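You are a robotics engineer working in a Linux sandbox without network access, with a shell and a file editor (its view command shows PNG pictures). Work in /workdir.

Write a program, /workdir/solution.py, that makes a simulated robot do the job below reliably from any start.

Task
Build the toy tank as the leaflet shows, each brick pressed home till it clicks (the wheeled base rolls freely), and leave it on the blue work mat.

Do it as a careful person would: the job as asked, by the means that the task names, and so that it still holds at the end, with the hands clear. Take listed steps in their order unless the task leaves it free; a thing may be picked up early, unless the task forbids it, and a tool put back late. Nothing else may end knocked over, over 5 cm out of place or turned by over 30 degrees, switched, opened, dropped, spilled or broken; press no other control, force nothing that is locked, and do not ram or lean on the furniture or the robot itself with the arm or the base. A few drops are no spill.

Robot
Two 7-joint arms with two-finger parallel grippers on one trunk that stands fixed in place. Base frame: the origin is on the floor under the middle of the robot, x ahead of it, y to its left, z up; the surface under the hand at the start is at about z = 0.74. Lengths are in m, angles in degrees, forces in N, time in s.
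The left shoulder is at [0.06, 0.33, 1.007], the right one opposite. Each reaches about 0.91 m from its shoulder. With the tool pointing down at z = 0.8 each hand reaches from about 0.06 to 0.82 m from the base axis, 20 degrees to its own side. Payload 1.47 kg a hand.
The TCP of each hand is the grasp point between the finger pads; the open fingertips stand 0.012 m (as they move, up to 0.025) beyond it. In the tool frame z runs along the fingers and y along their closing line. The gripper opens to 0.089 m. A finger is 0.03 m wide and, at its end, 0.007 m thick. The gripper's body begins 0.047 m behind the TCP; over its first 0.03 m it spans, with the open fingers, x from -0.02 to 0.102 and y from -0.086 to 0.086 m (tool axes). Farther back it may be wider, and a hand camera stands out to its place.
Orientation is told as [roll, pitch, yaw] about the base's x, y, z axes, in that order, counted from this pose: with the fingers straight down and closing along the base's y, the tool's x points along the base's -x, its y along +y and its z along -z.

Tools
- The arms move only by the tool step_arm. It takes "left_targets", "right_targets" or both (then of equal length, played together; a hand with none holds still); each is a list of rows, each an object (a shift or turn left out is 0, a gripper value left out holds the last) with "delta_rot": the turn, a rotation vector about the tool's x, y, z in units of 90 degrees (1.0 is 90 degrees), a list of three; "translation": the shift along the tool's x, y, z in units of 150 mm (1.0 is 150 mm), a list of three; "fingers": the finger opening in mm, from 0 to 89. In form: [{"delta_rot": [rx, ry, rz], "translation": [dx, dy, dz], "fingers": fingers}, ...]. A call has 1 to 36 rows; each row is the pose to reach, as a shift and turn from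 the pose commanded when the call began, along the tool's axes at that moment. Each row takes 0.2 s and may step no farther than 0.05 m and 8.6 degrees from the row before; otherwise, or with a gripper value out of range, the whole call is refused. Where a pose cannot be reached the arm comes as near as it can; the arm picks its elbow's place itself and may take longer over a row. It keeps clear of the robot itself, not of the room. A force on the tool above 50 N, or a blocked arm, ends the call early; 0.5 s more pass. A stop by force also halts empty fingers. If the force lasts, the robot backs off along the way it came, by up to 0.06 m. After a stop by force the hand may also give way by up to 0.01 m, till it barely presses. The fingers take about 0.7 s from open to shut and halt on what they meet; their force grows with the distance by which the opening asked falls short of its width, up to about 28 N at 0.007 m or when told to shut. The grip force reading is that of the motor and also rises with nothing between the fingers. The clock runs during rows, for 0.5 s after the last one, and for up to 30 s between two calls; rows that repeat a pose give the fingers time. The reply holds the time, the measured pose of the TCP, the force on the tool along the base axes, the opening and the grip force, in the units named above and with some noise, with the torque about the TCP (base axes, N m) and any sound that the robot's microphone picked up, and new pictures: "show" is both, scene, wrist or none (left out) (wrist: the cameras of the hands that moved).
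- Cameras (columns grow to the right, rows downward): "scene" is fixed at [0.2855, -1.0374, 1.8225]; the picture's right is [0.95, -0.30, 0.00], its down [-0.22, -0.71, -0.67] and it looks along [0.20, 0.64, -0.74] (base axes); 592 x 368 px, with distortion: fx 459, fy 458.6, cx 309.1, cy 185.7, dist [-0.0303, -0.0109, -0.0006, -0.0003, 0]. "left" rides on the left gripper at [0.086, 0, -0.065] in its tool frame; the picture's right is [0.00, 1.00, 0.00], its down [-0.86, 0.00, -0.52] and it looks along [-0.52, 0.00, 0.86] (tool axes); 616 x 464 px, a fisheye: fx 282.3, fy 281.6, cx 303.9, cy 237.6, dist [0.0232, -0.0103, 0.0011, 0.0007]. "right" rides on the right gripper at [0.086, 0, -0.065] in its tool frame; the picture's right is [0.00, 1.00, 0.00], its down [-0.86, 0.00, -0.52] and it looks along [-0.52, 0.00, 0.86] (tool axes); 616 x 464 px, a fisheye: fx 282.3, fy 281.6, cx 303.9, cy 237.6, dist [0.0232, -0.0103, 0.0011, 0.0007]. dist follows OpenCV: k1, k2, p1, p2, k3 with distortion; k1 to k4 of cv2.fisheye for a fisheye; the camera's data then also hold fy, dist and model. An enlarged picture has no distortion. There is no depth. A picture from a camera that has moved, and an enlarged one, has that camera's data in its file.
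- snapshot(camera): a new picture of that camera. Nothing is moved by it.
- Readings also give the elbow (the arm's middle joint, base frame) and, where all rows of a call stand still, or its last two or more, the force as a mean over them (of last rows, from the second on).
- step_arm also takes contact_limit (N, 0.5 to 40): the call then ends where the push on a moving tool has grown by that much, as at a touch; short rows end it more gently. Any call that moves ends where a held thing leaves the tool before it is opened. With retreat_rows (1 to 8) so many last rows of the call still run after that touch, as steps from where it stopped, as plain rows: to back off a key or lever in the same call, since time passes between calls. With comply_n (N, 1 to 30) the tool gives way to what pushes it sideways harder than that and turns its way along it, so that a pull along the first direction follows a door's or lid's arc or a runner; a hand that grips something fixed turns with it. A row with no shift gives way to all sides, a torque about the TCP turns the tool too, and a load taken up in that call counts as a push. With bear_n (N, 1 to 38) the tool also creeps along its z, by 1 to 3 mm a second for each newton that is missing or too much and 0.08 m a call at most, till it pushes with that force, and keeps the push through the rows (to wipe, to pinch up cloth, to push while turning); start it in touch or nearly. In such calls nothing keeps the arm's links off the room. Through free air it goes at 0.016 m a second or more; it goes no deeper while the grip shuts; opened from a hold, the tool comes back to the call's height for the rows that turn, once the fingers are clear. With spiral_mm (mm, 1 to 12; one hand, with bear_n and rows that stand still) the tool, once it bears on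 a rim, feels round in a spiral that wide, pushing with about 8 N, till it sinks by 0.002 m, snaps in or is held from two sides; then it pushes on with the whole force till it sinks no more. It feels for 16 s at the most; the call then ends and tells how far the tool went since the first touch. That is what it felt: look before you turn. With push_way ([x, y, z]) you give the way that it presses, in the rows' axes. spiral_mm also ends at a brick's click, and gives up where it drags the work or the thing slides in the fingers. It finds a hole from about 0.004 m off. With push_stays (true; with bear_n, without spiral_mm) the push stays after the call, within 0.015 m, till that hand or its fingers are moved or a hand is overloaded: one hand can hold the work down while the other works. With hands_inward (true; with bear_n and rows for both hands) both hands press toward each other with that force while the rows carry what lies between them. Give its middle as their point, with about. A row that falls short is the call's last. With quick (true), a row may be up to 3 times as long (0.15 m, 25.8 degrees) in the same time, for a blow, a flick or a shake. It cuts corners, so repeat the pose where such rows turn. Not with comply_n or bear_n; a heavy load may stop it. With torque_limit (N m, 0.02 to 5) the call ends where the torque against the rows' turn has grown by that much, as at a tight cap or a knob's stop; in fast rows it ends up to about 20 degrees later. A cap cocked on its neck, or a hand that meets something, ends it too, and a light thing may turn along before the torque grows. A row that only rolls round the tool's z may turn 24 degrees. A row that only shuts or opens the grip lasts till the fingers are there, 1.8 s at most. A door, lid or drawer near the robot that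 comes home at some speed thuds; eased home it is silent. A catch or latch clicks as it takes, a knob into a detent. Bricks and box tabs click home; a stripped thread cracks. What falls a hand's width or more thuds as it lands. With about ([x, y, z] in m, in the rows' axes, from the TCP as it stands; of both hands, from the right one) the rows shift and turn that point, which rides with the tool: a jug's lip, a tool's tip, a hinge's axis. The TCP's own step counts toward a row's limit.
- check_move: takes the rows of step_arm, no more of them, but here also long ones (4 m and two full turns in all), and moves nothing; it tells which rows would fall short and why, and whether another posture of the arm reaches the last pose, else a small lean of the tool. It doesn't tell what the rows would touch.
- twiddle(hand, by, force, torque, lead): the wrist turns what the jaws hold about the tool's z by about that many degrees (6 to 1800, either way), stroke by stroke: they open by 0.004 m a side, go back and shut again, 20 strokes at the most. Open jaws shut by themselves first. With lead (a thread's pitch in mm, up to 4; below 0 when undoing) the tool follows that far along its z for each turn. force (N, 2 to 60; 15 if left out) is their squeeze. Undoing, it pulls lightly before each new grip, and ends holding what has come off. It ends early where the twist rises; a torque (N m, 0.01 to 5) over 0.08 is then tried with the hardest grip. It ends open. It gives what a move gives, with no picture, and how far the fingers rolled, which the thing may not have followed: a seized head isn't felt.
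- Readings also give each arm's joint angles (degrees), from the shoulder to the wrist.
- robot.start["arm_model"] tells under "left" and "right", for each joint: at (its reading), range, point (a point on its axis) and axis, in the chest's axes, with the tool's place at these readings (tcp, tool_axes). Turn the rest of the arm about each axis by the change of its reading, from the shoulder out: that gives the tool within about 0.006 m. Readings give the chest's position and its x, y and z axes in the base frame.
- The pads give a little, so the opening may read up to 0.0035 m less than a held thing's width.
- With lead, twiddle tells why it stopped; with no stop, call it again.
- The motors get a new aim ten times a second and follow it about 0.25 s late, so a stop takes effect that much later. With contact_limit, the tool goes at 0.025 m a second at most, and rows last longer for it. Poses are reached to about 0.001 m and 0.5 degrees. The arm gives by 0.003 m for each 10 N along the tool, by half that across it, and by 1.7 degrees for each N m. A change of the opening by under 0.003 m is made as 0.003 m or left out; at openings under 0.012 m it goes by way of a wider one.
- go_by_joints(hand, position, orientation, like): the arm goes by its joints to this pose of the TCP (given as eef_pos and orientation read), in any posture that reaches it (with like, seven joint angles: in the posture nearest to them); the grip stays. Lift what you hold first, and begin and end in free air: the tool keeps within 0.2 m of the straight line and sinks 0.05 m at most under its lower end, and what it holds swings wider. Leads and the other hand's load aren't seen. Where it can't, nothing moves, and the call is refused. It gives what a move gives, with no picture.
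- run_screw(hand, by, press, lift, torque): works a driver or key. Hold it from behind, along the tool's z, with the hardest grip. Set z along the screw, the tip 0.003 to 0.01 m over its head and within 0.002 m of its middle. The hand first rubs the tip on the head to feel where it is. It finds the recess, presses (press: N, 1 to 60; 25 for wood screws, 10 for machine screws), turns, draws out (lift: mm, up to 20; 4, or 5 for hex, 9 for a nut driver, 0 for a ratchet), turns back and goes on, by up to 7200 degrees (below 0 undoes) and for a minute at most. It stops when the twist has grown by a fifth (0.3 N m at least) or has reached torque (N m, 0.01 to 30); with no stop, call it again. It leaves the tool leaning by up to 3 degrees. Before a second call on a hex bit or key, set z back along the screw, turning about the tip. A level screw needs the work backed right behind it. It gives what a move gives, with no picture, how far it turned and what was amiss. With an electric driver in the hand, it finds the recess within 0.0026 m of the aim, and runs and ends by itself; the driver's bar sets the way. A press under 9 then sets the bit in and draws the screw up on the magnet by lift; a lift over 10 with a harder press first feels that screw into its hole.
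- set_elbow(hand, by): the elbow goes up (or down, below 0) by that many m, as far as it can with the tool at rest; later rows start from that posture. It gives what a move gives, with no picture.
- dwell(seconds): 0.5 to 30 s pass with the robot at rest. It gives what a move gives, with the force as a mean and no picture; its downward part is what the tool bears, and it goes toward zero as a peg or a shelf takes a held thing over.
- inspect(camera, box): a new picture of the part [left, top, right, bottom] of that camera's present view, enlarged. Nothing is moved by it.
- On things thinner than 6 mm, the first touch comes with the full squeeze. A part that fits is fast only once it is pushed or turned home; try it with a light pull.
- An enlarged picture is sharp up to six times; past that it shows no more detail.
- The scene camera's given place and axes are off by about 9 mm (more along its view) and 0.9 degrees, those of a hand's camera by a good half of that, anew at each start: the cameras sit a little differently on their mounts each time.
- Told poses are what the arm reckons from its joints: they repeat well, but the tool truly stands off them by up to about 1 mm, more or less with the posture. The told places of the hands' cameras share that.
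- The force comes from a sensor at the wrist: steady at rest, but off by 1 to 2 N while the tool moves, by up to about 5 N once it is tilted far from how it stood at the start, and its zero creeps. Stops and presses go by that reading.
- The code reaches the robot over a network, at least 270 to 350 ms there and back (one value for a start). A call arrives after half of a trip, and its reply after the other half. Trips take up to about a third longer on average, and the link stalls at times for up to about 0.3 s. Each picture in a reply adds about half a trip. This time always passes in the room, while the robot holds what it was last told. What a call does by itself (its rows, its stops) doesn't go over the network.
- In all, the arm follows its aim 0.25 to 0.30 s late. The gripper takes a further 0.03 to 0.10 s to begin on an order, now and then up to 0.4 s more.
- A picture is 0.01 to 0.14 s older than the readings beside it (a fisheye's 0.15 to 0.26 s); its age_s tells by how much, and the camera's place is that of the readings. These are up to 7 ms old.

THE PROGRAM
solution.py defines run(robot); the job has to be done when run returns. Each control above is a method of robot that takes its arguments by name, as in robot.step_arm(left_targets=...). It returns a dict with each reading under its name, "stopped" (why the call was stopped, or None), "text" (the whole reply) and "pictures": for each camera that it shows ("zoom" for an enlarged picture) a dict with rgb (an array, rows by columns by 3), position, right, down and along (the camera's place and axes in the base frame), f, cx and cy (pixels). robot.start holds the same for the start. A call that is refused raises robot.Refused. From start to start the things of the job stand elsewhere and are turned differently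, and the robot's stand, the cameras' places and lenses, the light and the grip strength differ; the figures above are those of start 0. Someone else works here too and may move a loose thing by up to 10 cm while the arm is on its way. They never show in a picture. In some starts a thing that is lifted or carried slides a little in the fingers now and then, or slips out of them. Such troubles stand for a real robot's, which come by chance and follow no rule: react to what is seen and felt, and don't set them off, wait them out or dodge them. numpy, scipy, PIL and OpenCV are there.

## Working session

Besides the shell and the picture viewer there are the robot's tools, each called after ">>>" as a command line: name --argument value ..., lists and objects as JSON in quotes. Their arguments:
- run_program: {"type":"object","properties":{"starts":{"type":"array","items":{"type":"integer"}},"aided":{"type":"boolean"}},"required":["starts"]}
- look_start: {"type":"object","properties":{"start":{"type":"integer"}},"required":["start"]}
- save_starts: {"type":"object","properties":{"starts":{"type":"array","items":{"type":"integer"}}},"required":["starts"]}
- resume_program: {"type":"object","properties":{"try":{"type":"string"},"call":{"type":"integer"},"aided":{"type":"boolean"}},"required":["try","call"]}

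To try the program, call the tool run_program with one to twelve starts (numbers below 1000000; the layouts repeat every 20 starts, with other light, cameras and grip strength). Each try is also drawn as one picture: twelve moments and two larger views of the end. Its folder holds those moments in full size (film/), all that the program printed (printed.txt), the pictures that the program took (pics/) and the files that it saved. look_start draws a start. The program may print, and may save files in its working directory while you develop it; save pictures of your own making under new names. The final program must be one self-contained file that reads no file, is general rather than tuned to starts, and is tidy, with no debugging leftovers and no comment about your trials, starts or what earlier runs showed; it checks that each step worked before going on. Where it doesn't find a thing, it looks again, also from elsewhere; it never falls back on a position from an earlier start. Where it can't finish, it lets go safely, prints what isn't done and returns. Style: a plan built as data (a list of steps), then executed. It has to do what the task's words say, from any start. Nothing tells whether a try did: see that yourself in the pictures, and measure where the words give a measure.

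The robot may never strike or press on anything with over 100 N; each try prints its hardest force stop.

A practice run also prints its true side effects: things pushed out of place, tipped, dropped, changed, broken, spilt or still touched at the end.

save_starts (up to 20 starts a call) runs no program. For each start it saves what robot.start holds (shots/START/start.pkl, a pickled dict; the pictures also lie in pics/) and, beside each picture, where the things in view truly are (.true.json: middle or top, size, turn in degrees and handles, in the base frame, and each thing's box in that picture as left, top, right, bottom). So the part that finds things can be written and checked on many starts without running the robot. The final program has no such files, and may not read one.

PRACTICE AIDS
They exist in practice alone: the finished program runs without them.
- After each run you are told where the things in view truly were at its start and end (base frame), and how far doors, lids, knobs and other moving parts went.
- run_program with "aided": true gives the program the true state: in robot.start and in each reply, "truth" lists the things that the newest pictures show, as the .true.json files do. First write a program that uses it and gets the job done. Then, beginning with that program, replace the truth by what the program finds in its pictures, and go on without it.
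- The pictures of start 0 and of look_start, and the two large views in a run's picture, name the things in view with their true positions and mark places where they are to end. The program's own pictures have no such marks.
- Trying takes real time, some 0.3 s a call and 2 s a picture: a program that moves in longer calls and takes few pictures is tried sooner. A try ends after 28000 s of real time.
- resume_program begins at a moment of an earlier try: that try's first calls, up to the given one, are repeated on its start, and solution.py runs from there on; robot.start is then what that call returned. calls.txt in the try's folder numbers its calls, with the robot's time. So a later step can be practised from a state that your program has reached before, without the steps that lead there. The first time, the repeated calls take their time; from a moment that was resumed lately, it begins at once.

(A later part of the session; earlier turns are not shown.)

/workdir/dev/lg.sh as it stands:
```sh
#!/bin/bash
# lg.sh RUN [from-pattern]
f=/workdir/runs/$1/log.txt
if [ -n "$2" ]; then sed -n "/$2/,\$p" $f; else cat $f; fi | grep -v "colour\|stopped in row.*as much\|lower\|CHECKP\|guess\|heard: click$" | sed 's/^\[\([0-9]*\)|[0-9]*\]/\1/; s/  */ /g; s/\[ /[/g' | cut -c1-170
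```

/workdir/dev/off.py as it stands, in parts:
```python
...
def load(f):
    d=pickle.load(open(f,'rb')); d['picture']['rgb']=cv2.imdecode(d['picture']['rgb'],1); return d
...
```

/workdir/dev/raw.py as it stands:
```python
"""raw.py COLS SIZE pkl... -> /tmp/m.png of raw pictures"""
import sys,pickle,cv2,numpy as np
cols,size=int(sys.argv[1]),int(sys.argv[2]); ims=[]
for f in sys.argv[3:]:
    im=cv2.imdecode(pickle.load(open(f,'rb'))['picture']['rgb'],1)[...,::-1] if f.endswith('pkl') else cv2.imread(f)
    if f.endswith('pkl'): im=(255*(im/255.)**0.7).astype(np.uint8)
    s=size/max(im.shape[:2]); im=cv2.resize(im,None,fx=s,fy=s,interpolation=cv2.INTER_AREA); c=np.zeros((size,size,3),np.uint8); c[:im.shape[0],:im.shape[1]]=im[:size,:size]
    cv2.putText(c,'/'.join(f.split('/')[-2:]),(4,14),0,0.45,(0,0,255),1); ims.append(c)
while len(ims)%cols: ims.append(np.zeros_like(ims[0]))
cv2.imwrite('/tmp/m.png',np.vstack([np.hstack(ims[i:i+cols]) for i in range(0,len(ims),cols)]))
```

View /tmp/m.png

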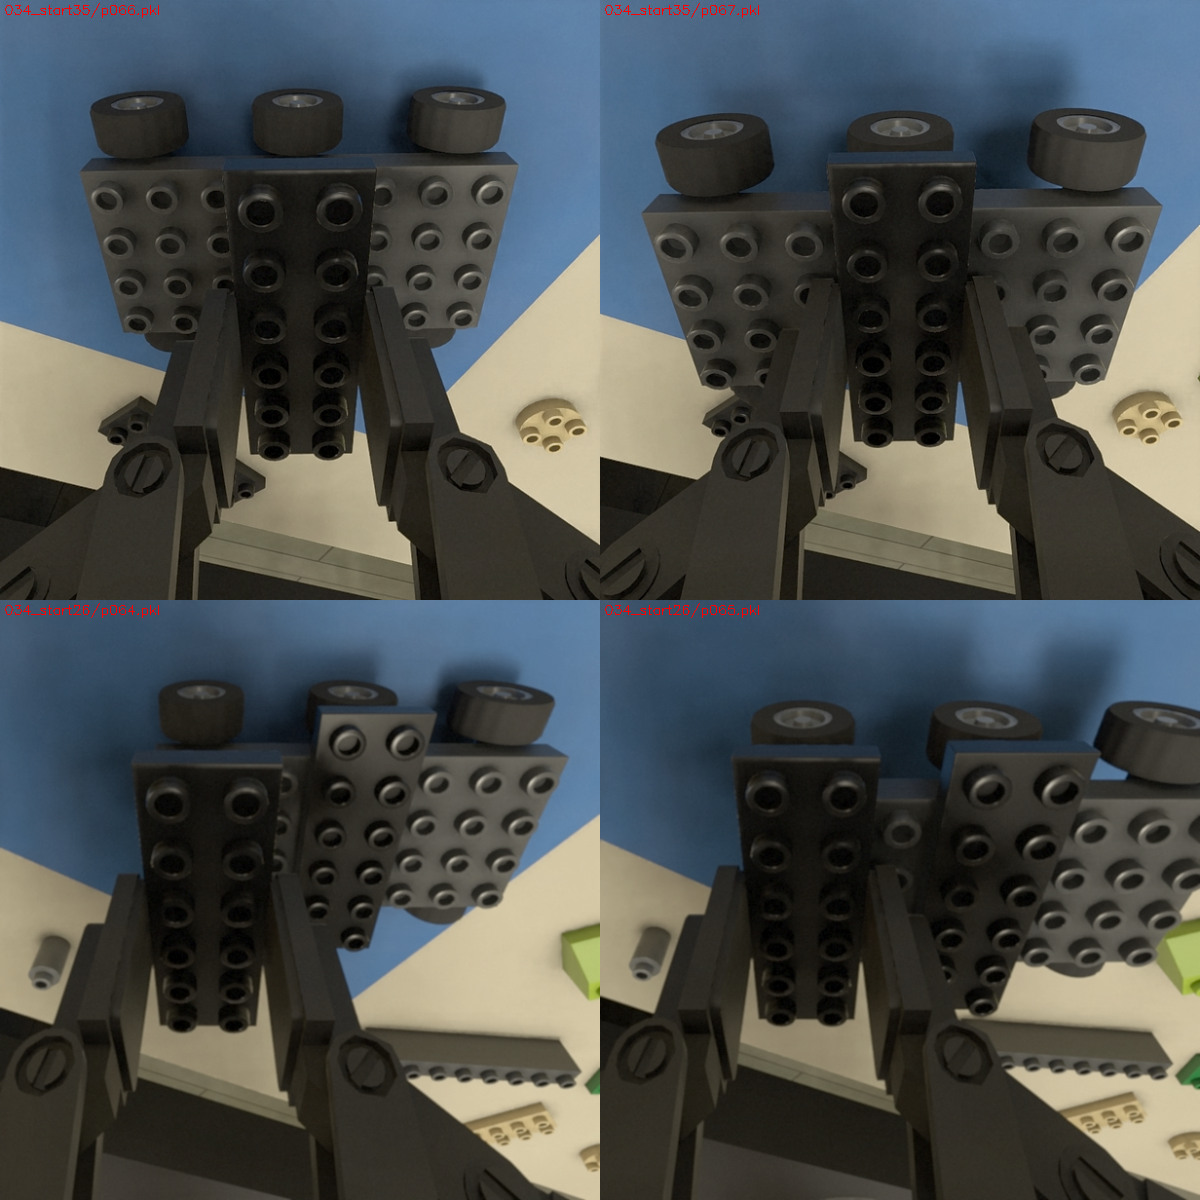

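```bash
cd /workdir && for r in 27 29 32 34 36 37; do echo == $r; dev/lg.sh 034_start$r | grep -B4 -A2 "fell short" | grep -v "found\|^--" | cut -c1-200 | head -16; done
```

```text
== 27
425 push 20 [-0.67 -1.14 0.08 0.2 0.6 0. ] [0.03 -2.69 18.3 ] 0
427 push 26 [-0.78 -0.88 0.08 0.2 0.5 0. ] [0.01 -1.93 24.5 ] 0
429 push 32 [-0.96 -1.88 -0.02 0.5 0.3 -0.1 ] [0.16 -3.49 32.8 ] 0
430 push 38 [-0.97 -2.2 -0.52 0.9 0.5 -0.1 ] [0.36 -3.25 37.8 ] 1
436 TROUBLE the right hand fell short
438 STEP 1 black 2x6 plate
440 tank [-0.47 0.02 -0.01 -0. -0. -0.21] 0.89
502 push 20 [-0.25 -0.45 0.38 -0.1 0.5 0.1 ] [0.05 -3.55 19.5 ] 0
504 push 26 [-0.33 -0.1 0.28 -0.1 0.5 0.1 ] [-0.05 -3.51 24.7 ] 0
506 push 32 [-0.4 -0.29 0.18 -0.4 0.3 0.2 ] [0.3 -2.04 29.6 ] 0
508 push 38 [-0.36 -0.19 -0.52 -0.4 0.6 0.2 ] [0.31 -1.72 36.6 ] 1
514 TROUBLE the right hand fell short
515 STEP 2 black 2x6 plate
517 tank [-0.07 -0.01 -0.12 0. -0. 0.23] 0.87
== 29
362 push 20 [-0.46 -0.34 0.18 -0.1 0.6 0. ] [-0.16 -2.1 18. ] 0
364 push 26 [-0.52 -0.65 0.18 0.2 0.7 0. ] [-0.16 -2.9 25.7 ] 0
366 push 32 [-0.72 -0.2 0.08 0.2 0.3 0. ] [-0.33 -3.39 31.8 ] 0
368 push 38 [-0.53 -1.46 -0.52 0.4 0.5 -0.1 ] [-0.1 -3.4 38. ] 1
373 TROUBLE the right hand fell short
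375 STEP 1 black 2x6 plate
377 tank [0.47 0.11 0. -0. -0. -0.12] 0.88
477 push 20 [-0.64 -0.83 0.18 -0. 0.5 0.05] [-0.27 -3.3 19.9 ] 0
479 push 26 [-0.79 -0.29 0.08 -0.1 0.3 0.05] [-0.57 -2.21 24. ] 0
481 push 32 [-0.68 0.11 -0.02 -0.1 0.6 0.15] [-0.62 -2.3 30.6 ] 0
483 push 38 [-0.65 -0.25 -0.52 -0.3 0.5 0.15] [-0.47 -1.23 36.1 ] 1
489 TROUBLE the right hand fell short
490 STEP 2 black 2x6 plate
492 tank [-0.21 0.01 -0.08 -0. -0. 0.12] 0.83
1170 push 12 [-0.26 -3.38 1.68 -0.5 -0.2 0.1 ] [-0.64 -0.07 9.9 ] 0
1172 push 20 [0.26 -3.11 0.08 -0.8 -0.2 0.1 ] [-0.66 -4.07 19.6 ] 0
== 32
585 push 20 [-0.66 -0.38 -0.03 0.3 0.5 -0.15] [0.47 -0.95 17.6 ] 0
587 push 26 [-0.58 -0.2 -0.13 0.3 0.7 -0.15] [0.28 -1.42 24.3 ] 0
589 push 32 [-0.7 -0.47 -0.23 0.6 0.7 -0.15] [0.32 -2.08 30.6 ] 0
590 push 38 [-1.03 -0.77 -0.73 0.8 0.3 -0.15] [0.31 -0.56 36. ] 1
596 TROUBLE the right hand fell short
598 STEP 1 black 2x6 plate
600 tank [0.23 0.45 -0.04 -0. -0. -0.07] 0.87
699 push 20 [-0.55 1.08 0.07 -0.1 0.4 0.05] [0.29 -2.18 18.4 ] 0
701 push 26 [-0.59 0.99 -0.13 0.1 0.5 0.05] [0.48 -2.25 24.8 ] 0
703 push 32 [-0.62 1.43 -0.13 -0.2 0.5 0.05] [0.55 -0.77 30.2 ] 0
704 push 38 [-0.67 1.56 -0.62 -0.4 0.4 0.15] [0.28 -1.41 36.9 ] 1
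710 TROUBLE the right hand fell short
712 STEP 2 black 2x6 plate
714 tank [0.54 0.13 -0.12 0. -0. 0.15] 0.85
1470 push 4 [-0.7 -0.41 -0.23 -0.2 0.1 -0.1 ] [0.09 -2.15 4.4 ] 0
1471 push 12 [-0.52 -0.72 -0.43 -0.6 0.1 -0.1 ] [0.25 -2.99 10.8 ] 0
== 34
411 push 20 [-0.59 -0.52 -0.11 0.1 0.5 0.01] [0.31 1.5 18.5 ] 0
413 push 26 [-0.88 -0.94 -0.11 0.3 0.2 -0.09] [-0.01 2.28 25.7 ] 0
415 push 32 [-0.81 -0.54 -0.11 0.4 0.5 -0.1 ] [-0.12 1.25 31. ] 0
417 push 38 [-0.51 -0.34 -0.81 0.6 0.3 -0.1 ] [-0.14 2.23 38.4 ] 1
423 TROUBLE the right hand fell short
424 STEP 2 black 2x6 plate
426 tank [0.28 -0.04 0. 0. 0. -0.2 ] 0.92
== 36
397 push 20 [-0.08 -0.73 0.39 0.1 0.2 0.11] [0.38 -0.84 18. ] 0
399 push 26 [-0.09 -0.51 0.29 0.1 0.5 0.11] [0.55 -2.58 25.6 ] 0
401 push 32 [-0.13 -0.6 0.29 0.2 0.3 0.11] [0.34 -0.93 30. ] 0
403 push 38 [0.09 -0.6 -0.21 0.4 0.5 -0.3 ] [0.11 -0.71 36.1 ] 1
408 TROUBLE the right hand fell short
410 STEP 1 black 2x6 plate
412 tank [-0.01 0.1 0.27 -0. -0. -0.15] 0.88
510 push 20 [-0.93 0.01 0.19 0.1 0.5 0.05] [0.18 -1.74 19. ] 0
512 push 26 [-1.02 0.05 0.09 -0.1 0.3 0.05] [0.51 -2.45 25.4 ] 0
514 push 32 [-0.96 -0.53 0.19 -0.3 0.5 0.15] [0.51 -2.45 32.2 ] 0
516 push 38 [-1.1 -0.13 -0.31 -0.8 0.3 0.25] [0.27 -1.78 36.9 ] 1
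522 TROUBLE the right hand fell short
523 STEP 2 black 2x6 plate
525 tank [-0.74 -0.27 0.27 -0. 0. 0.24] 0.85
1075 push 20 [-0.38 -0.14 -0.41 -0.4 0.2 -0.05] [-0.16 -2.86 18.8 ] 0
1077 push 26 [-0.42 -0.01 -0.51 -0.8 0.2 -0.05] [-0.05 -2.01 25. ] 0
== 37
377 push 20 [0.35 -1.17 0.07 -0.1 0.6 -0.1 ] [0.06 -3.35 19.1 ] 0
379 push 26 [0.39 -1.08 0.07 -0.1 0.6 -0.1 ] [0.12 -1.61 23.5 ] 0
381 push 32 [0.34 -0.95 -0.03 0.2 0.6 -0.3 ] [0.22 0.45 28.6 ] 0
383 push 38 [0.39 -1.08 -0.23 0.5 0.7 -0.3 ] [-0.17 -0.36 35.9 ] 1
388 TROUBLE the right hand fell short
390 STEP 1 black 2x6 plate
392 tank [-0.85 0.14 -0.11 -0. -0. -0.2 ] 0.85
471 push 20 [-0.69 0.17 0.17 0. 0.5 -0. ] [-0.09 -4.39 19.5 ] 0
472 push 26 [-0.75 0.52 0.17 -0. 0.4 0.1 ] [-0.1 -3.49 24.4 ] 0
474 push 32 [-0.88 0.48 0.07 -0.2 0.3 0.1 ] [-0.37 -3.81 31.5 ] 0
476 push 38 [-0.78 0.21 -0.23 -0.4 0.2 0.1 ] [-0.22 -0.23 34.9 ] 1
482 TROUBLE the right hand fell short
483 STEP 2 black 2x6 plate
485 tank [0.03 0.11 -0.35 0. -0. 0.16] 0.80
```

```bash
cd /workdir && cat > dev/pushes.py <<'EOF'
"""pushes.py GLOB: how each step clicked"""
import sys,glob,re,collections
res=collections.defaultdict(list)
for f in sorted(sum([glob.glob(f'/workdir/runs/{g}/log.txt') for g in sys.argv[1].split(',')],[])):
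    step=None; seq=collections.defaultdict(list); prev=None
    for l in open(f):
        if ' STEP ' in l: step=int(l.split()[2])
        w=l.split()
        if len(w)>2 and w[1] in('bear','push'):
            if w[1]=='push' and float(w[2])==4: seq[step].append('p')
            if int(w[-1])>0: seq[step].append(('b' if w[1]=='bear' else '')+'%.0f'%float(w[2]))
    for s,v in seq.items(): res[s].append(''.join(v))
for s in sorted(res): print(s,' '.join(res[s]))
EOF
python dev/pushes.py '034_*'; grep -h eased runs/034_start3[0-4]/log.txt | awk '{print $(NF-1), $NF}' | tr -d ']' | awk '{print $NF}' | sort -n | awk '{a[NR]=$1} END{for(i=0;i<=10;i++) printf "%s ", a[int(1+i*(NR-1)/10)]}'
```

```text
0 p p26 p26 p26 p26 p26 p20 p26 p26 p26 p26
1 p38 p38 p38 p38 p38 p38 p32 p38 p38 p32
2 p38 p32 p38 p38 p38 p38 p38 p38 p38 p38
3 b29 b29 b29 b29 b29 b29 b29 b29 b29 b29
4 b29 b29 b29 b29 b29 b29 b29 b29 b29 b29
5 b29 b29 b29 b29 b29 b29 b29 b29 b29 b29
6 b4 b4 b6 b4 b4 b4 b4 b4 b4 b4
7 b6 b4 b4 b6 b4 b4 b4 b4 b4 b4
8 b4 b4 b4 b6 b4 b6 b4 b4 b4 b4
9 b17 b17 b17 b17 p12 b17 b17 b12
10 b17 b17 p12 b17 p26 p20 p26 p26p b17 p26
11 b12 b12 b17 b12 b12 b12 b12 p b12 b17
12 b12 b12 b4p32 b12 b17 b17 b12 b12 b12 b12
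13 b17 b17 b17 b17 b12 b17 b12 b17 b12 b12
14 b4 b4 b8 b6 b4 b4 b4 b4 b4 b4
15 b14 b10 b14 b14 b10 b14 b10 b10 b10 b10
16 b23 b23 b23 b23 b23 b23 b16 b23 p12 b23
17 b6 b4 b8 b6 b4 b6 b4 b4 b8 b4
18 b17 b12 b17 b17 b12 b17 b12 b12pp b12 b12
-0.3 1. 2.2 3.9 5.1 6.2 7.1 8.6 10.2 12.4 14.1 
```

```bash
cd /workdir && dev/lg.sh 034_start27 | grep -B6 -A10 "not gripped"; echo; dev/lg.sh 034_start34 | grep -B30 -A14 "no beige" | cut -c1-120; echo; dev/lg.sh 034_start37 | grep -B3 -A10 "not where it"
```

```text
177 gripped 63.50 63.60 27.50 [-0.26 0.03 0.56 0.1 0. 0.09]
193 STEP 0 black 2x6 plate
193 fetch black 2x6 plate [530.71 -368.61] 180 47.60 7.89
199 close look black 2x6 plate [1.54 -1.05 -0.07 -0.03 -0. -0.07] 0.87
204 table touch True -0.27 [0.1 0.3 0.5]
208 gripped 0.00 31.60 22.90 [-0.36 -0.22 0.09 -0. -0.1 -0.39]
210 TROUBLE the black 2x6 plate was not gripped
216 found 52 None
216 STEP 0 black 2x6 plate
216 shift left black 2x6 plate [635.93 124.7 ] x -31.80 0
229 close look black 2x6 plate [-0.17 -0. -0.2 0.02 0. -0.13] 0.87
234 table touch True -0.20 [0.6 -0.1 0.5]
238 gripped 31.60 31.60 27.90 [-0.67 -0.59 0.12 0. -0.1 0.25]
251 fetch black 2x6 plate [627.67 1.5 ] 180 47.60 7.82
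258 elbow left 67.96 [-102.9 350. 1255. ] [-97.1 317. 1259.9]
265 close look black 2x6 plate [-0.62 0.14 -0.27 -0.04 0. -0.14] 0.88
271 table touch True -0.37 [-0.1 -0.2 0.9]

908 found 129 ('dark grey 1x8 brick', array([465.02, -311.51, 740.27]), np.float64(73.1))
908 found 130 ('light green slope', array([395.44, -78.63, 739.85]), np.float64(12.8))
908 found 131 None
908 found 132 None
908 found 133 None
915 found 135 ('beige 2x4 plate', array([549.23, -320.93, 740.24]), np.float64(132.1))
915 found 136 ('brown round brick', array([566.56, -515.53, 740.23]), np.float64(39.2))
915 found 137 ('beige round plate', array([458.43, -617.29, 740.3 ]), np.float64(0.1))
915 found 138 None
926 found 141 ('green 2x3 plate', array([372.1 , -172.05, 740.15]), np.float64(10.8))
926 found 142 None
926 found 143 None
938 found 147 None
953 found 150 ('light green 2x4 brick', array([720.53, 197.52, 739.83]), np.float64(25.7))
953 found 151 ('light green 1x3 brick', array([401.52, 226.87, 740.22]), np.float64(101.3))
953 found 152 ('black round brick', array([433.95, 108.12, 740.32]), np.float64(-0.0))
953 found 153 None
969 found 156 ('light green slope', array([395.41, -78.33, 739.8 ]), np.float64(12.7))
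969 found 157 ('green 2x3 plate', array([372.52, -172.55, 740.08]), np.float64(10.7))
969 found 158 None
975 found 160 ('dark grey 1x8 brick', array([465.79, -309.26, 740.13]), np.float64(72.9))
975 found 161 None
980 found 163 ('brown round brick', array([566.51, -515.74, 740.08]), np.float64(39.2))
980 found 164 ('beige round plate', array([458.47, -617.48, 740.27]), np.float64(0.1))
980 found 165 None
996 found 168 ('black round brick', array([527.47, 162.43, 740.25]), np.float64(-0.0))
1007 found 170 ('beige round plate', array([561.37, -310.15, 740.21]), np.float64(42.1))
1007 found 171 None
1011 found 173 None
1019 found 176 ('beige 2x4 plate', array([549.49, -320.94, 739.76]), np.float64(132.1))
1033 TROUBLE no beige 2x4 plate was found
1036 STEP 9 beige 2x4 plate
1036 fetch beige 2x4 plate [549.49 -320.94] 0 47.60 7.72
1039 close look beige 2x4 plate [0.66 0.52 0.23 0.19 0.04 -0.05] 0.92
1045 table touch True -0.17 [1.3 0. -0.5]
1048 gripped 31.70 31.60 27.70 [0.34 -0.16 -0.1 0.1 -0. -0.16]
1052 load [0. 0.12 0.03] [-0.01 -0.27 -0.04] 0.88
1052 load [0.48 0.14 -0.38] [-0.01 -0.62 -0.09] 0.88
1052 tank [0.21 0.03 -0.2 -0. 0. 0.04] 0.89
1061 lined [0.34 0.42 6.46 -0.13 0.29 -0.3 ] [1.4 -0.1 -1.2]
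1063 bear 4.00 [0.2 0.05 3.06 -0.13 0.29 -0.2 ] [-0.5 1.71 4.8 ] 0
1068 bear 4.00 [0.12 0.02 2.86 0.07 -0.11 -0.2 ] [-0.52 0.32 3.2 ] 0
1070 bear 11.90 [-0.62 0.06 0.06 -0.23 -0.01 -0.3 ] [-0.6 1.75 10. ] 0
1072 bear 17.00 [-0.12 0.01 -0.04 -0.33 0.09 -0.3 ] [-0.8 3.12 17.3 ] 0
1073 eased [-0.89 -0.01 -0.04 -0.33 0.09 -0.3 ] [-0.84 1.95 5.1 ]

1132 STEP 14 black round brick
1132 fetch black round brick [350.82 89.63] 180 31.60 7.47
1135 close look black round brick [-5.45 1.8 -0.01 0. 0. -3. ] 0.00
1135 TROUBLE the black round brick is not where it was
1147 found 114 None
1147 found 115 None
1147 found 116 ('black round brick', array([421.77, 113.05, 740.67]), np.float64(0.0))
1147 STEP 14 black round brick
1147 fetch black round brick [421.77 113.05] 180 31.60 7.46
1159 close look black round brick [1.09 0.03 -0.08 0.01 -0.03 -3. ] 0.60
1165 table touch True -0.19 [-0.3 0.4 0.1]
1168 gripped 15.60 15.60 27.30 [0.09 -0.19 0.03 0. 0. -0.21]
1174 load [-0.23 0. -0.01] [0. 0.07 -0. ] 0.50
1174 load [0. -0.08 -1.18] [-0. 2.91 -0. ] 0.61
```

```bash
cd /workdir && grep -n "beige\|STEP" runs/034_start34/log.txt | grep -v guess | cut -c1-140 | sed -n 1,30p; ls runs/034_start34/o*.jpg | tr '\n' ' '
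```

```text
118:[155|184]   found 38 ('beige 2x4 plate', array([ 550.2 , -321.93,  740.23]), np.float64(132.1))
181:[170|223]   found 49 ('beige round plate', array([ 561.48, -309.95,  740.32]), np.float64(42.0))
186:[170|225]   found 50 ('beige round plate', array([ 458.36, -616.87,  740.31]), np.float64(-0.0))
202:[218|263] STEP 0 black 2x6 plate
236:[286|339] STEP 1 black 2x6 plate
271:[355|442] STEP 2 black 2x6 plate
305:[424|563] STEP 2 black 2x6 plate
309:[426|565] STEP 3 green 2x6 brick
341:[512|637] STEP 4 green 2x6 brick
373:[597|703] STEP 5 green slope
406:[688|773] STEP 6 yellow round brick
429:[729|808] STEP 7 yellow round brick
451:[771|847] STEP 8 grey round brick
473:[811|888] STEP 9 beige 2x4 plate
538:[862|948]   found 112 ('beige round plate', array([ 561.58, -310.47,  740.3 ]), np.float64(41.9))
554:[872|960]   found 117 ('beige round plate', array([ 458.87, -617.42,  740.29]), np.float64(0.1))
626:[915|1012]   found 135 ('beige 2x4 plate', array([ 549.23, -320.93,  740.24]), np.float64(132.1))
638:[915|1016]   found 137 ('beige round plate', array([ 458.43, -617.29,  740.3 ]), np.float64(0.1))
730:[980|1099]   found 164 ('beige round plate', array([ 458.47, -617.48,  740.27]), np.float64(0.1))
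746:[1007|1123]   found 170 ('beige round plate', array([ 561.37, -310.15,  740.21]), np.float64(42.1))
761:[1019|1141]   found 176 ('beige 2x4 plate', array([ 549.49, -320.94,  739.76]), np.float64(132.1))
762:[1033|1158] TROUBLE no beige 2x4 plate was found
763:[1036|1160] STEP 9 beige 2x4 plate
764:[1036|1160] fetch beige 2x4 plate [ 549.49 -320.94] 0 47.60 7.72
765:[1039|1163]   close look beige 2x4 plate [ 0.66  0.52  0.23  0.19  0.04 -0.05] 0.92
795:[1095|1224] STEP 10 light green slope
829:[1171|1312] STEP 11 light green 2x4 brick
861:[1258|1391] STEP 12 brown round brick
884:[1301|1433] STEP 13 dark grey 1x8 brick
914:[1368|1500] STEP 14 black round brick
runs/034_start34/o003.jpg runs/034_start34/o012.jpg runs/034_start34/o031.jpg runs/034_start34/o035.jpg runs/034_start34/o041.jpg runs/034_start34/o046.jpg runs/034_start34/o051.jpg runs/034_start34/o052.jpg runs/034_start34/o053.jpg runs/034_start34/o054.jpg runs/034_start34/o055.jpg runs/034_start34/o056.jpg runs/034_start34/o094.jpg runs/034_start34/o095.jpg runs/034_start34/o096.jpg runs/034_start34/o097.jpg runs/034_start34/o098.jpg runs/034_start34/o103.jpg runs/034_start34/o104.jpg runs/034_start34/o108.jpg runs/034_start34/o112.jpg runs/034_start34/o115.jpg runs/034_start34/o117.jpg runs/034_start34/o118.jpg runs/034_start34/o119.jpg runs/034_start34/o126.jpg runs/034_start34/o127.jpg runs/034_start34/o133.jpg runs/034_start34/o138.jpg runs/034_start34/o139.jpg runs/034_start34/o143.jpg runs/034_start34/o144.jpg runs/034_start34/o145.jpg runs/034_start34/o147.jpg runs/034_start34/o148.jpg runs/034_start34/o153.jpg runs/034_start34/o154.jpg runs/034_start34/o158.jpg runs/034_start34/o161.jpg runs/034_start34/o165.jpg runs/034_start34/o166.jpg runs/034_start34/o168.jpg runs/034_start34/o171.jpg runs/034_start34/o173.jpg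 runs/034_start34/o174.jpg runs/034_start34/o176.jpg runs/034_start34/o177.jpg runs/034_start34/o178.jpg runs/034_start34/o179.jpg runs/034_start34/o180.jpg 
```

```bash
cd /workdir && sed -n '110,120p;172,190p;736,760p' runs/034_start34/log.txt | cut -c1-150; python dev/raw.py 3 400 runs/034_start34/p038.pkl runs/034_start34/p049.pkl runs/034_start34/p170.pkl runs/034_start34/o046.jpg runs/034_start34/o051.jpg runs/034_start34/o171.jpg
```

```text
[155|180]     guess 37 beige 2x4 plate [389.93 -80.11 740.41] share 0.30 shown 441
[155|180]   found 37 ('light green slope', array([395.57, -78.37, 739.81]), np.float64(12.8))
[155|184]     guess 38 beige 2x4 plate [ 550.2  -321.93  740.23] share 0.87 shown 451
[155|184]       colour [0.527, 0.346, 0.061]
[155|184]     guess 38 green 2x3 plate [ 544.27 -327.19  740.36] share 0.79 shown 353
[155|184]     guess 38 light green 2x4 brick [ 549.51 -310.71  739.96] share 0.38 shown 475
[155|184]     guess 38 light green slope [ 549.96 -311.33  740.23] share 0.32 shown 367
[155|184]     guess 38 beige round plate [ 562.45 -310.69  740.4 ] share 0.47 shown 209
[155|184]   found 38 ('beige 2x4 plate', array([ 550.2 , -321.93,  740.23]), np.float64(132.1))
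[155|190]     guess 39 dark grey 1x8 brick [ 465.74 -311.53  740.29] share 0.89 shown 543
[155|190]       colour [0.367, 0.338, 0.005]
[170|221]       colour [0.406, 0.339, 0.0]
[170|221]     guess 48 light green 2x4 brick [ 376.45 -511.5   740.23] share 0.59 shown 475
[170|221]   found 48 ('black 2x6 plate', array([ 385.52, -510.15,  740.25]), np.float64(114.2))
[170|223]     guess 49 light green 2x4 brick [ 548.16 -324.96  739.89] share 0.41 shown 449
[170|223]     guess 49 green 2x3 plate [ 544.47 -326.59  740.48] share 0.38 shown 352
[170|223]     guess 49 beige 2x4 plate [ 548.17 -323.46  740.42] share 0.35 shown 436
[170|223]     guess 49 light green slope [ 546.84 -323.77  740.73] share 0.45 shown 351
[170|223]     guess 49 beige round plate [ 561.48 -309.95  740.32] share 0.66 shown 190
[170|223]       colour [0.505, 0.344, 0.116]
[170|223]   found 49 ('beige round plate', array([ 561.48, -309.95,  740.32]), np.float64(42.0))
[170|225]     guess 50 beige round plate [ 458.36 -616.87  740.31] share 0.88 shown 216
[170|225]       colour [0.54, 0.341, 0.067]
[170|225]     guess 50 brown round brick [ 461.28 -607.93  740.26] share 0.37 shown 234
[170|225]     guess 50 light green 1x3 brick [ 456.8  -616.18  740.35] share 0.17 shown 240
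[170|225]   found 50 ('beige round plate', array([ 458.36, -616.87,  740.31]), np.float64(-0.0))
[170|227]     guess 51 black round brick [ 539.24 -447.21  740.36] share 0.11 shown 79
[170|227]     guess 51 light green 1x3 brick [ 537.77 -415.8   740.37] share 0.11 shown 196
[170|227]     guess 51 beige round plate [ 540.28 -456.06  740.36] share 0.11 shown 146
[170|227]     guess 51 brown round brick [ 538.94 -449.97  740.36] share 0.08 shown 159
[980|1101]   found 165 None
[996|1114]     guess 168 black round brick [527.47 162.43 740.25] share 0.78 shown 97
[996|1114]       colour [0.394, 0.334, 0.001]
[996|1114]     guess 168 beige round plate [527.86 159.49 740.37] share 0.08 shown 211
[996|1114]     guess 168 brown round brick [528.53 161.28 740.39] share 0.07 shown 230
[996|1114]   found 168 ('black round brick', array([527.47, 162.43, 740.25]), np.float64(-0.0))
[1007|1123]     guess 170 beige round plate [ 561.37 -310.15  740.21] share 0.72 shown 210
[1007|1123]       colour [0.536, 0.337, 0.051]
[1007|1123]     guess 170 brown round brick [ 559.41 -306.84  740.27] share 0.36 shown 224
[1007|1123]     guess 170 black round brick [ 560.44 -296.28  740.34] share 0.27 shown 97
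[1007|1123]   found 170 ('beige round plate', array([ 561.37, -310.15,  740.21]), np.float64(42.1))
[1007|1126]     guess 171 black round brick [ 524.6  -328.01  740.35] share 0.23 shown 97
[1007|1126]   found 171 None
[1011|1132]     guess 173 green 2x3 plate [ 540.87 -328.26  740.08] share 0.45 shown 339
[1011|1132]     guess 173 beige round plate [ 535.01 -332.31  740.27] share 0.44 shown 213
[1011|1132]     guess 173 light green 2x4 brick [ 540.81 -323.09  740.15] share 0.36 shown 431
[1011|1132]     guess 173 brown round brick [ 527.57 -335.43  740.29] share 0.34 shown 231
[1011|1132]     guess 173 beige 2x4 plate [ 544.02 -322.09  740.25] share 0.28 shown 436
[1011|1132]   found 173 None
[1019|1141]     guess 176 beige 2x4 plate [ 549.49 -320.94  739.76] share 0.88 shown 451
[1019|1141]       colour [0.527, 0.341, 0.063]
[1019|1141]     guess 176 green 2x3 plate [ 555.42 -315.56  739.84] share 0.84 shown 352
[1019|1141]     guess 176 light green 2x4 brick [ 546.55 -317.53  740.36] share 0.39 shown 475
[1019|1141]     guess 176 beige round plate [ 561.35 -310.05  740.25] share 0.73 shown 214
[1019|1141]     guess 176 light green slope [ 547.79 -318.94  740.5 ] share 0.41 shown 367
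```

View /tmp/m.png

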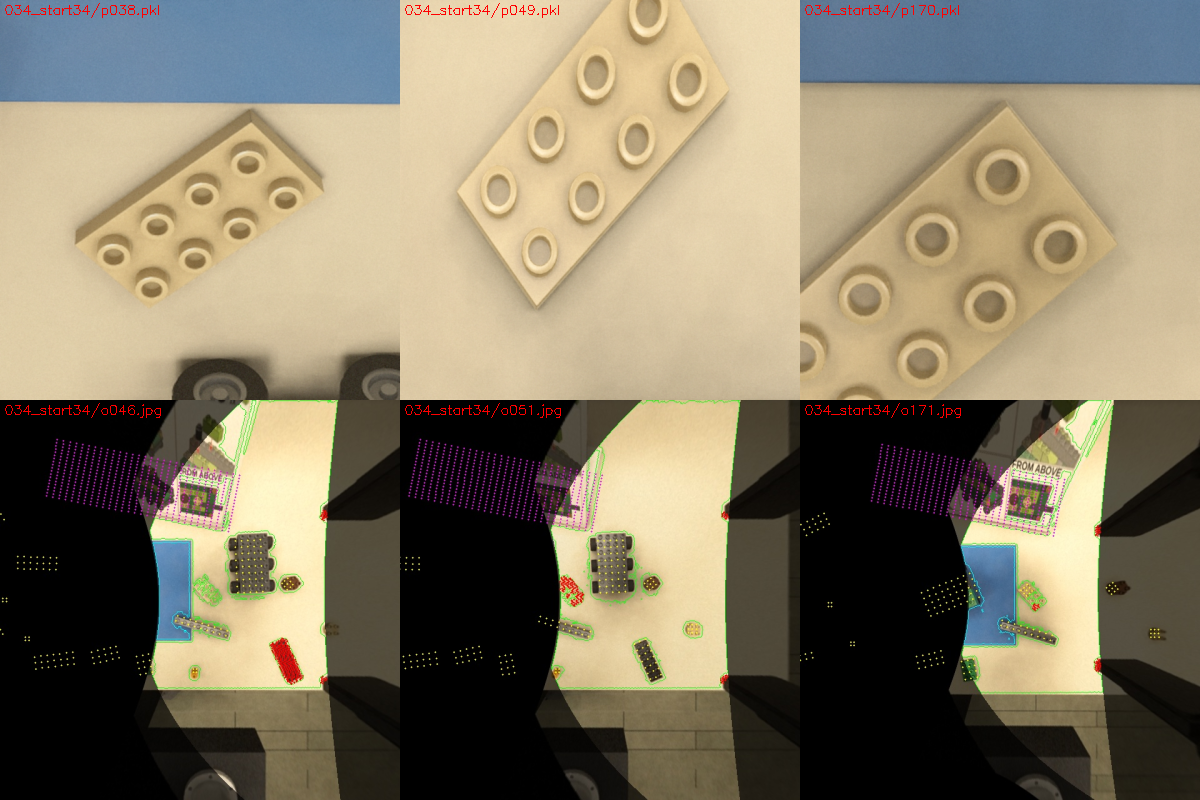

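```bash
cd /workdir && ls -d runs/* | tr '\n' ' '; echo; grep -l "held thing left" runs/*/log.txt | while read f; do echo "== $f"; grep -B3 -A1 "held thing left" $f | grep "gripped\|held thing\|LOST\|load \|shift\|lower" | sed 's/  */ /g' | cut -c1-150; done
```

```text
runs/002_start1 runs/003_start0 runs/004_start0 runs/005_start0 runs/006_start0 runs/007_start0 runs/008_start0 runs/009_start0 runs/010_start0 runs/011_start0 runs/012_start0 runs/013_start0 runs/014_start0 runs/015_start0 runs/016_start0 runs/016_start12 runs/016_start19 runs/016_start2 runs/016_start3 runs/016_start4 runs/016_start6 runs/016_start9 runs/017_start0 runs/018_start2 runs/019_start0 runs/019_start1 runs/019_start10 runs/019_start3 runs/019_start4 runs/019_start5 runs/019_start6 runs/019_start7 runs/019_start8 runs/019_start9 runs/020_start0 runs/020_start7 runs/020_start9 runs/021_start11 runs/021_start2 runs/022_start11 runs/023_start11 runs/024_start11 runs/025_start11 runs/026_start11 runs/027_start11 runs/028_start11 runs/029_start11 runs/030_start11 runs/031_start11 runs/032_start20 runs/032_start21 runs/032_start22 runs/032_start23 runs/032_start24 runs/032_start25 runs/033_start1 runs/034_start26 runs/034_start27 runs/034_start28 runs/034_start29 runs/034_start30 runs/034_start32 runs/034_start33 runs/034_start34 runs/034_start35 runs/034_start36 runs/034_start37 runs/034_start38 
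== runs/021_start2/log.txt
[178|183] gripped 63.60 63.60 28.10 [ 0.2 -0.07 -0.44 -0. -0.2 -0.06]
[180|184] reply right stopped in row 4 (right hand): the held thing left the tool; the commanded pose is now the measured one
[180|184] TROUBLE the right hand was stopped: stopped in row 4 (right hand): the held thing left the tool; the commanded pose is now the measured one
== runs/029_start11/log.txt
[708|162] load [ 1.87 0.18 -0.53] [-0.01 0.11 0. ] 0.75
[716|169] reply right stopped in row 5 (right hand): the held thing left the tool; the commanded pose is now the measured one
[716|169] TROUBLE in recovery the right hand was stopped: stopped in row 5 (right hand): the held thing left the tool; the commanded pose is now the m
== runs/032_start20/log.txt
[468|490] gripped 31.60 31.60 22.00 [ 0.16 -0.04 -0.31 0. 0. 0.29]
[469|491] reply left stopped in row 4 (left hand): the held thing left the tool; the commanded pose is now the measured one
[469|491] TROUBLE the left hand was stopped: stopped in row 4 (left hand): the held thing left the tool; the commanded pose is now the measured one
[469|491] LOST green 2x6 brick [493. 366. 799.8]
[1287|1137] gripped 15.60 15.60 21.90 [ 0.07 0.11 -0.16 0.1 -0.2 0.1 ]
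[1291|1140] reply left hardest press of base, trunk or arm so far: 52 N | stopped in row 11 (left hand): the held thing left the tool; the commanded p
[1291|1140] TROUBLE the left hand was stopped: stopped in row 11 (left hand): the held thing left the tool; the commanded pose is now the measured one
[1291|1140] LOST black round brick [497.9 98.7 801. ]
== runs/032_start24/log.txt
[391|424] gripped 31.50 31.60 28.50 [-0.06 -0.1 0.13 0.2 0. 0.03]
[396|428] reply right stopped in row 10 (right hand): the held thing left the tool; the commanded pose is now the measured one
[396|428] TROUBLE the right hand was stopped: stopped in row 10 (right hand): the held thing left the tool; the commanded pose is now the measured one
[396|428] LOST black 2x6 plate [572.9 27.8 832.2]
== runs/034_start26/log.txt
[721|1086] reply right heard: thud | stopped in row 4 (right hand): the held thing left the tool; the commanded pose is now the measured one
[721|1086] TROUBLE the right hand was stopped: stopped in row 4 (right hand): the held thing left the tool; the commanded pose is now the measured one
[721|1086] LOST black 2x6 plate [ 487.9 -306.1 930.8] after 394.40 [ 86.9 -236.4 163.7] to tank 280.92
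== runs/034_start30/log.txt
[414|473] gripped 31.50 31.60 22.90 [ 0.06 0.16 0.25 -0.1 -0.1 0.28]
[415|475] reply right stopped in row 4 (right hand): the held thing left the tool; the commanded pose is now the measured one
[415|475] TROUBLE the right hand was stopped: stopped in row 4 (right hand): the held thing left the tool; the commanded pose is now the measured one
[415|475] LOST black 2x6 plate [335.3 -34.5 797.4] after 1.40 [-0.5 0.3 29.8] to tank 168.01
== runs/034_start35/log.txt
[1005|1748] reply right heard: thud | stopped in row 1 (right hand): the held thing left the tool; the commanded pose is now the measured one
[1005|1748] TROUBLE the right hand was stopped: stopped in row 1 (right hand): the held thing left the tool; the commanded pose is now the measured on
[1005|1748] LOST black 2x6 plate [ 544.3 -360.4 930.6] after 732.20 [ 62.9 -30.6 163.5] to tank 291.85
```

```bash
cd /workdir && dev/lg.sh 034_start32 'STEP 1 ' | head -75 | cut -c1-120; python - <<'EOF'
import pickle
s=pickle.load(open('/workdir/shots/0/start.pkl','rb'))
m=s['arm_model']['right']
for k in m: print(k,m[k])
EOF
```

```text
288 STEP 1 black 2x6 plate
288 shift left black 2x6 plate [609.81 47.09] x 0 0
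304 elbow left 69.63 [287.1 291. 1194.8] [281.9 281.2 1198.9]
304 close look black 2x6 plate [-1.84 0.87 0.36 0.09 0.01 0.03] 0.64
309 table touch True 1.98 [-0.5 1.2 1.5]
312 gripped 32.00 31.60 21.00 [0.34 0.88 0.63 0. 0. -0.01]
318 elbow left 78.68 [264. 299.7 1222. ] [225. 236.1 1236. ]
327 fetch black 2x6 plate [470.92 39.03] 180 47.60 7.61
339 close look black 2x6 plate [1.39 0.56 -0.02 -0.09 0.02 0.31] 0.81
344 table touch True -0.26 [0.5 -0.8 1. ]
347 gripped 31.60 31.60 20.80 [0.07 0.72 0.08 -0.1 -0.1 0.19]
353 load [0.32 -0.16 0.01] [0.05 -0.19 0.05] 0.78
353 load [0.23 -0.16 0.1 ] [0.05 -0.13 0.04] 0.78
353 tank [-0.06 0.07 0. -0. -0. 0.09] 0.88
361 lined [0.48 -0.79 6.24 -0.19 -0.25 0.09] [0.6 -0.6 0.4]
363 bear 4.00 [0.13 -0.2 3.75 -0.29 -0.15 0.09] [0.86 -1.16 4.6 ] 0
368 bear 4.00 [-0.01 0.3 3.84 0.01 -0.05 -0.01] [0.73 -0.05 4.5 ] 0
370 bear 20.30 [-0.59 2.14 3.55 0.21 0.25 0.09] [0.79 -4.32 19.5 ] 0
372 bear 29.00 [-0.59 2.81 1.04 0.61 -0.05 0.09] [0.76 -4.41 28.4 ] 0
374 eased [-0.68 3.06 1.34 0.41 -0.05 -0.01] [0.85 -4.45 13.1 ]
374 load [3.46 0.15 0.04] [-0.01 -1.26 0.03] 0.57
374 load [0.65 -0.05 2.1 ] [0. -1.2 0.19] 0.75
374 tank [-1.71 -0.21 0.06 -0. -0. -0.6 ] 0.87
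374 seen [0.95 2.12 3.44 -0.79 -0.06 0.77]
378 load [0. 0.05 0.03] [-0.01 0.1 0.04] 0.83
378 load [-0.45 0.05 0.46] [-0.01 0.44 0.02] 0.84
378 tank [0.74 0.1 0.05 -0. -0. 0.04] 0.87
386 lined [-0.36 -0.54 6.37 0.11 -0.24 0.07] [0.4 -0.7 0.5]
388 bear 4.00 [-0.1 -0.11 3.37 0.01 -0.44 0.06] [0.65 -1.49 4.1 ] 0
392 bear 4.00 [0.39 0.23 3.37 0.01 -0.34 0.07] [0.62 -1.27 4.6 ] 0
394 bear 20.30 [-0.42 -0.22 3.07 -0.19 -0.94 0.25] [0.72 -3.11 18.9 ] 0
396 bear 29.00 [-0.32 -0.14 2.87 0.21 -1.24 0.14] [0.6 -2.54 27.7 ] 0
398 eased [0.06 -0.21 2.97 -0.29 -1.04 0.15] [0.8 -2.29 12.3 ]
401 load [-1.14 0.02 -0.11] [-0.02 0.66 -0.1 ] 0.77
401 load [-0.18 0. -1.01] [0. 0.13 -0.07] 0.80
401 tank [0.82 -1.62 0.1 -0. -0. 0.88] 0.87
409 lined [0.18 -0.45 6.15 -0.02 0.07 -0.1 ] [0.5 -0.4 0.4]
411 bear 4.00 [0.3 0.05 4.45 -0.02 -0.03 -0.11] [0.5 -1.25 4.8 ] 0
416 bear 4.00 [0.56 0.57 4.65 0.18 -0.03 -0.01] [0.65 1.79 3.7 ] 0
418 bear 20.30 [0.82 0.52 4.26 0.27 -0.73 -0.02] [0.44 -1.12 17.5 ] 0
420 bear 29.00 [0.83 0.8 3.86 0.57 -1.13 -0.02] [0.64 -2.04 28. ] 0
422 eased [1.2 0.84 3.95 -0.23 -0.93 -0.01] [0.57 -2.23 12.5 ]
425 load [-0.06 -0.06 -0.1 ] [-0.04 0.07 0.01] 0.75
425 load [0.89 -0.01 -0.99] [-0.02 -0.48 -0.02] 0.80
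425 tank [-0.96 -3.01 0.07 -0. -0. 0.82] 0.88
433 lined [-0.25 -0.09 6.85 0.04 0.31 0.29] [0.5 -0.2 0.2]
435 bear 4.00 [-0.11 -0.16 4.54 -0.06 0.21 0.19] [0.53 -1.7 4.2 ] 0
440 bear 4.00 [-0.1 0.32 4.55 0.34 0.21 0.09] [0.45 -0.49 3.1 ] 0
442 bear 20.30 [0.12 0.54 4.15 0.24 -0.59 -0.32] [0.65 -1.96 17.5 ] 0
444 bear 29.00 [-0.13 0.88 3.95 0.63 -1.09 -0.33] [0.22 -2.22 27.6 ] 0
445 eased [0.21 0.82 4.14 -0.06 -0.69 -0.32] [0.53 -1.7 12.9 ]
449 load [-0. 0.02 -0.1 ] [-0.03 -0.06 -0.01] 0.80
449 load [0.77 0.04 -0.8 ] [-0.01 -0.43 -0.01] 0.84
449 tank [-0.83 -3.87 0.05 -0. -0. 0.01] 0.88
457 lined [-0.32 -0.13 6.65 0.08 -0.06 -0.24] [0.6 -0.3 0.2]
459 bear 4.00 [-0.05 -0.11 4.35 0.08 -0.16 -0.24] [0.25 -1.59 3.9 ] 0
464 bear 4.00 [0.2 1.5 4.65 0.18 0.14 -0.13] [0.41 2.2 4.2 ] 0
465 bear 20.30 [0.11 1.14 4.15 -0.02 -0.66 -0.14] [0.41 -3.15 19.2 ] 0
467 bear 29.00 [0.53 1.39 4.25 0.07 -0.96 -0.25] [0.38 -2.93 27.9 ] 0
469 eased [0.66 1.35 4.44 -0.52 -0.55 -0.14] [0.53 -0.31 11.7 ]
472 load [0.34 -0.01 -0.09] [-0.01 -0.17 -0.01] 0.81
472 load [0.93 0.02 -0.65] [0.01 -0.5 -0.03] 0.81
472 tank [-0.8 -2.85 0.08 -0. -0. 0.6 ] 0.87
480 lined [0.5 -0.12 6.65 -0.19 0.26 0.26] [0.5 -0.1 0.4]
482 bear 4.00 [0.27 -1. 4.35 -0.09 -0.04 -0.15] [0.55 -1.07 4.1 ] 0
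487 bear 4.00 [1.34 -0.42 4.45 0.01 -0.04 -0.05] [0.47 1.21 2.3 ] 0
489 bear 20.30 [0.76 0.03 4.35 0.01 -0.04 -0.15] [0.37 -0.15 16.3 ] 0
491 bear 29.00 [0.4 0.07 4.25 0.21 -0.25 -0.25] [0.39 -0.37 26.5 ] 0
493 eased [1.16 0.05 4.35 0.11 -0.24 -0.25] [0.44 -2.43 12.9 ]
496 load [0.42 0. -0.05] [-0.03 -0.42 0.03] 0.82
496 load [0.95 0. -0.53] [-0.02 -0.75 0.04] 0.82
496 tank [-1.29 0.04 0.01 -0. -0. 0.02] 0.88
504 lined [-0.68 -0.27 6.39 -0.01 0.08 0.26] [0.6 -0.3 0.1]
506 bear 4.00 [-0.7 -0.14 3.89 -0.01 -0.02 0.26] [0.64 -1.65 4. ] 0
510 bear 4.00 [-1.11 0.01 3.99 -0.01 0.08 0.26] [0.56 -0.22 2.7 ] 0
at [21.32, 7.97, 17.84, 105.96, -2.68, 66.54, -139.91]
range [[-175.0, 175.0], [-116.0, 118.0], [-175.0, 175.0], [-3.0, 181.0], [-175.0, 175.0], [-95.0, 178.0], [-175.0, 175.0]]
point [[0.06, -0.33, 0.0], [0.06, -0.33, 0.0], [0.0978, -0.3152, 0.2902], [0.1381, -0.2823, 0.2832], [0.4044, -0.063, 0.2175], [0.4044, -0.063, 0.2175], [0.4625, -0.0142, 0.1204]]
axis [[0.0, 0.0, 1.0], [-0.3636, 0.9316, 0.0], [0.1292, 0.0504, 0.9903], [-0.6287, 0.7765, 0.0425], [0.7018, 0.59, -0.3992], [-0.6437, 0.7653, -0.0004], [-0.0007, -0.0011, -1.0]]
slides [False, False, False, False, False, False, False]
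tcp [0.4624, -0.0144, -0.0294]
tool_axes [[-1.0, 0.0005, 0.0007], [0.0005, 1.0, -0.0011], [-0.0007, -0.0011, -1.0]]
```

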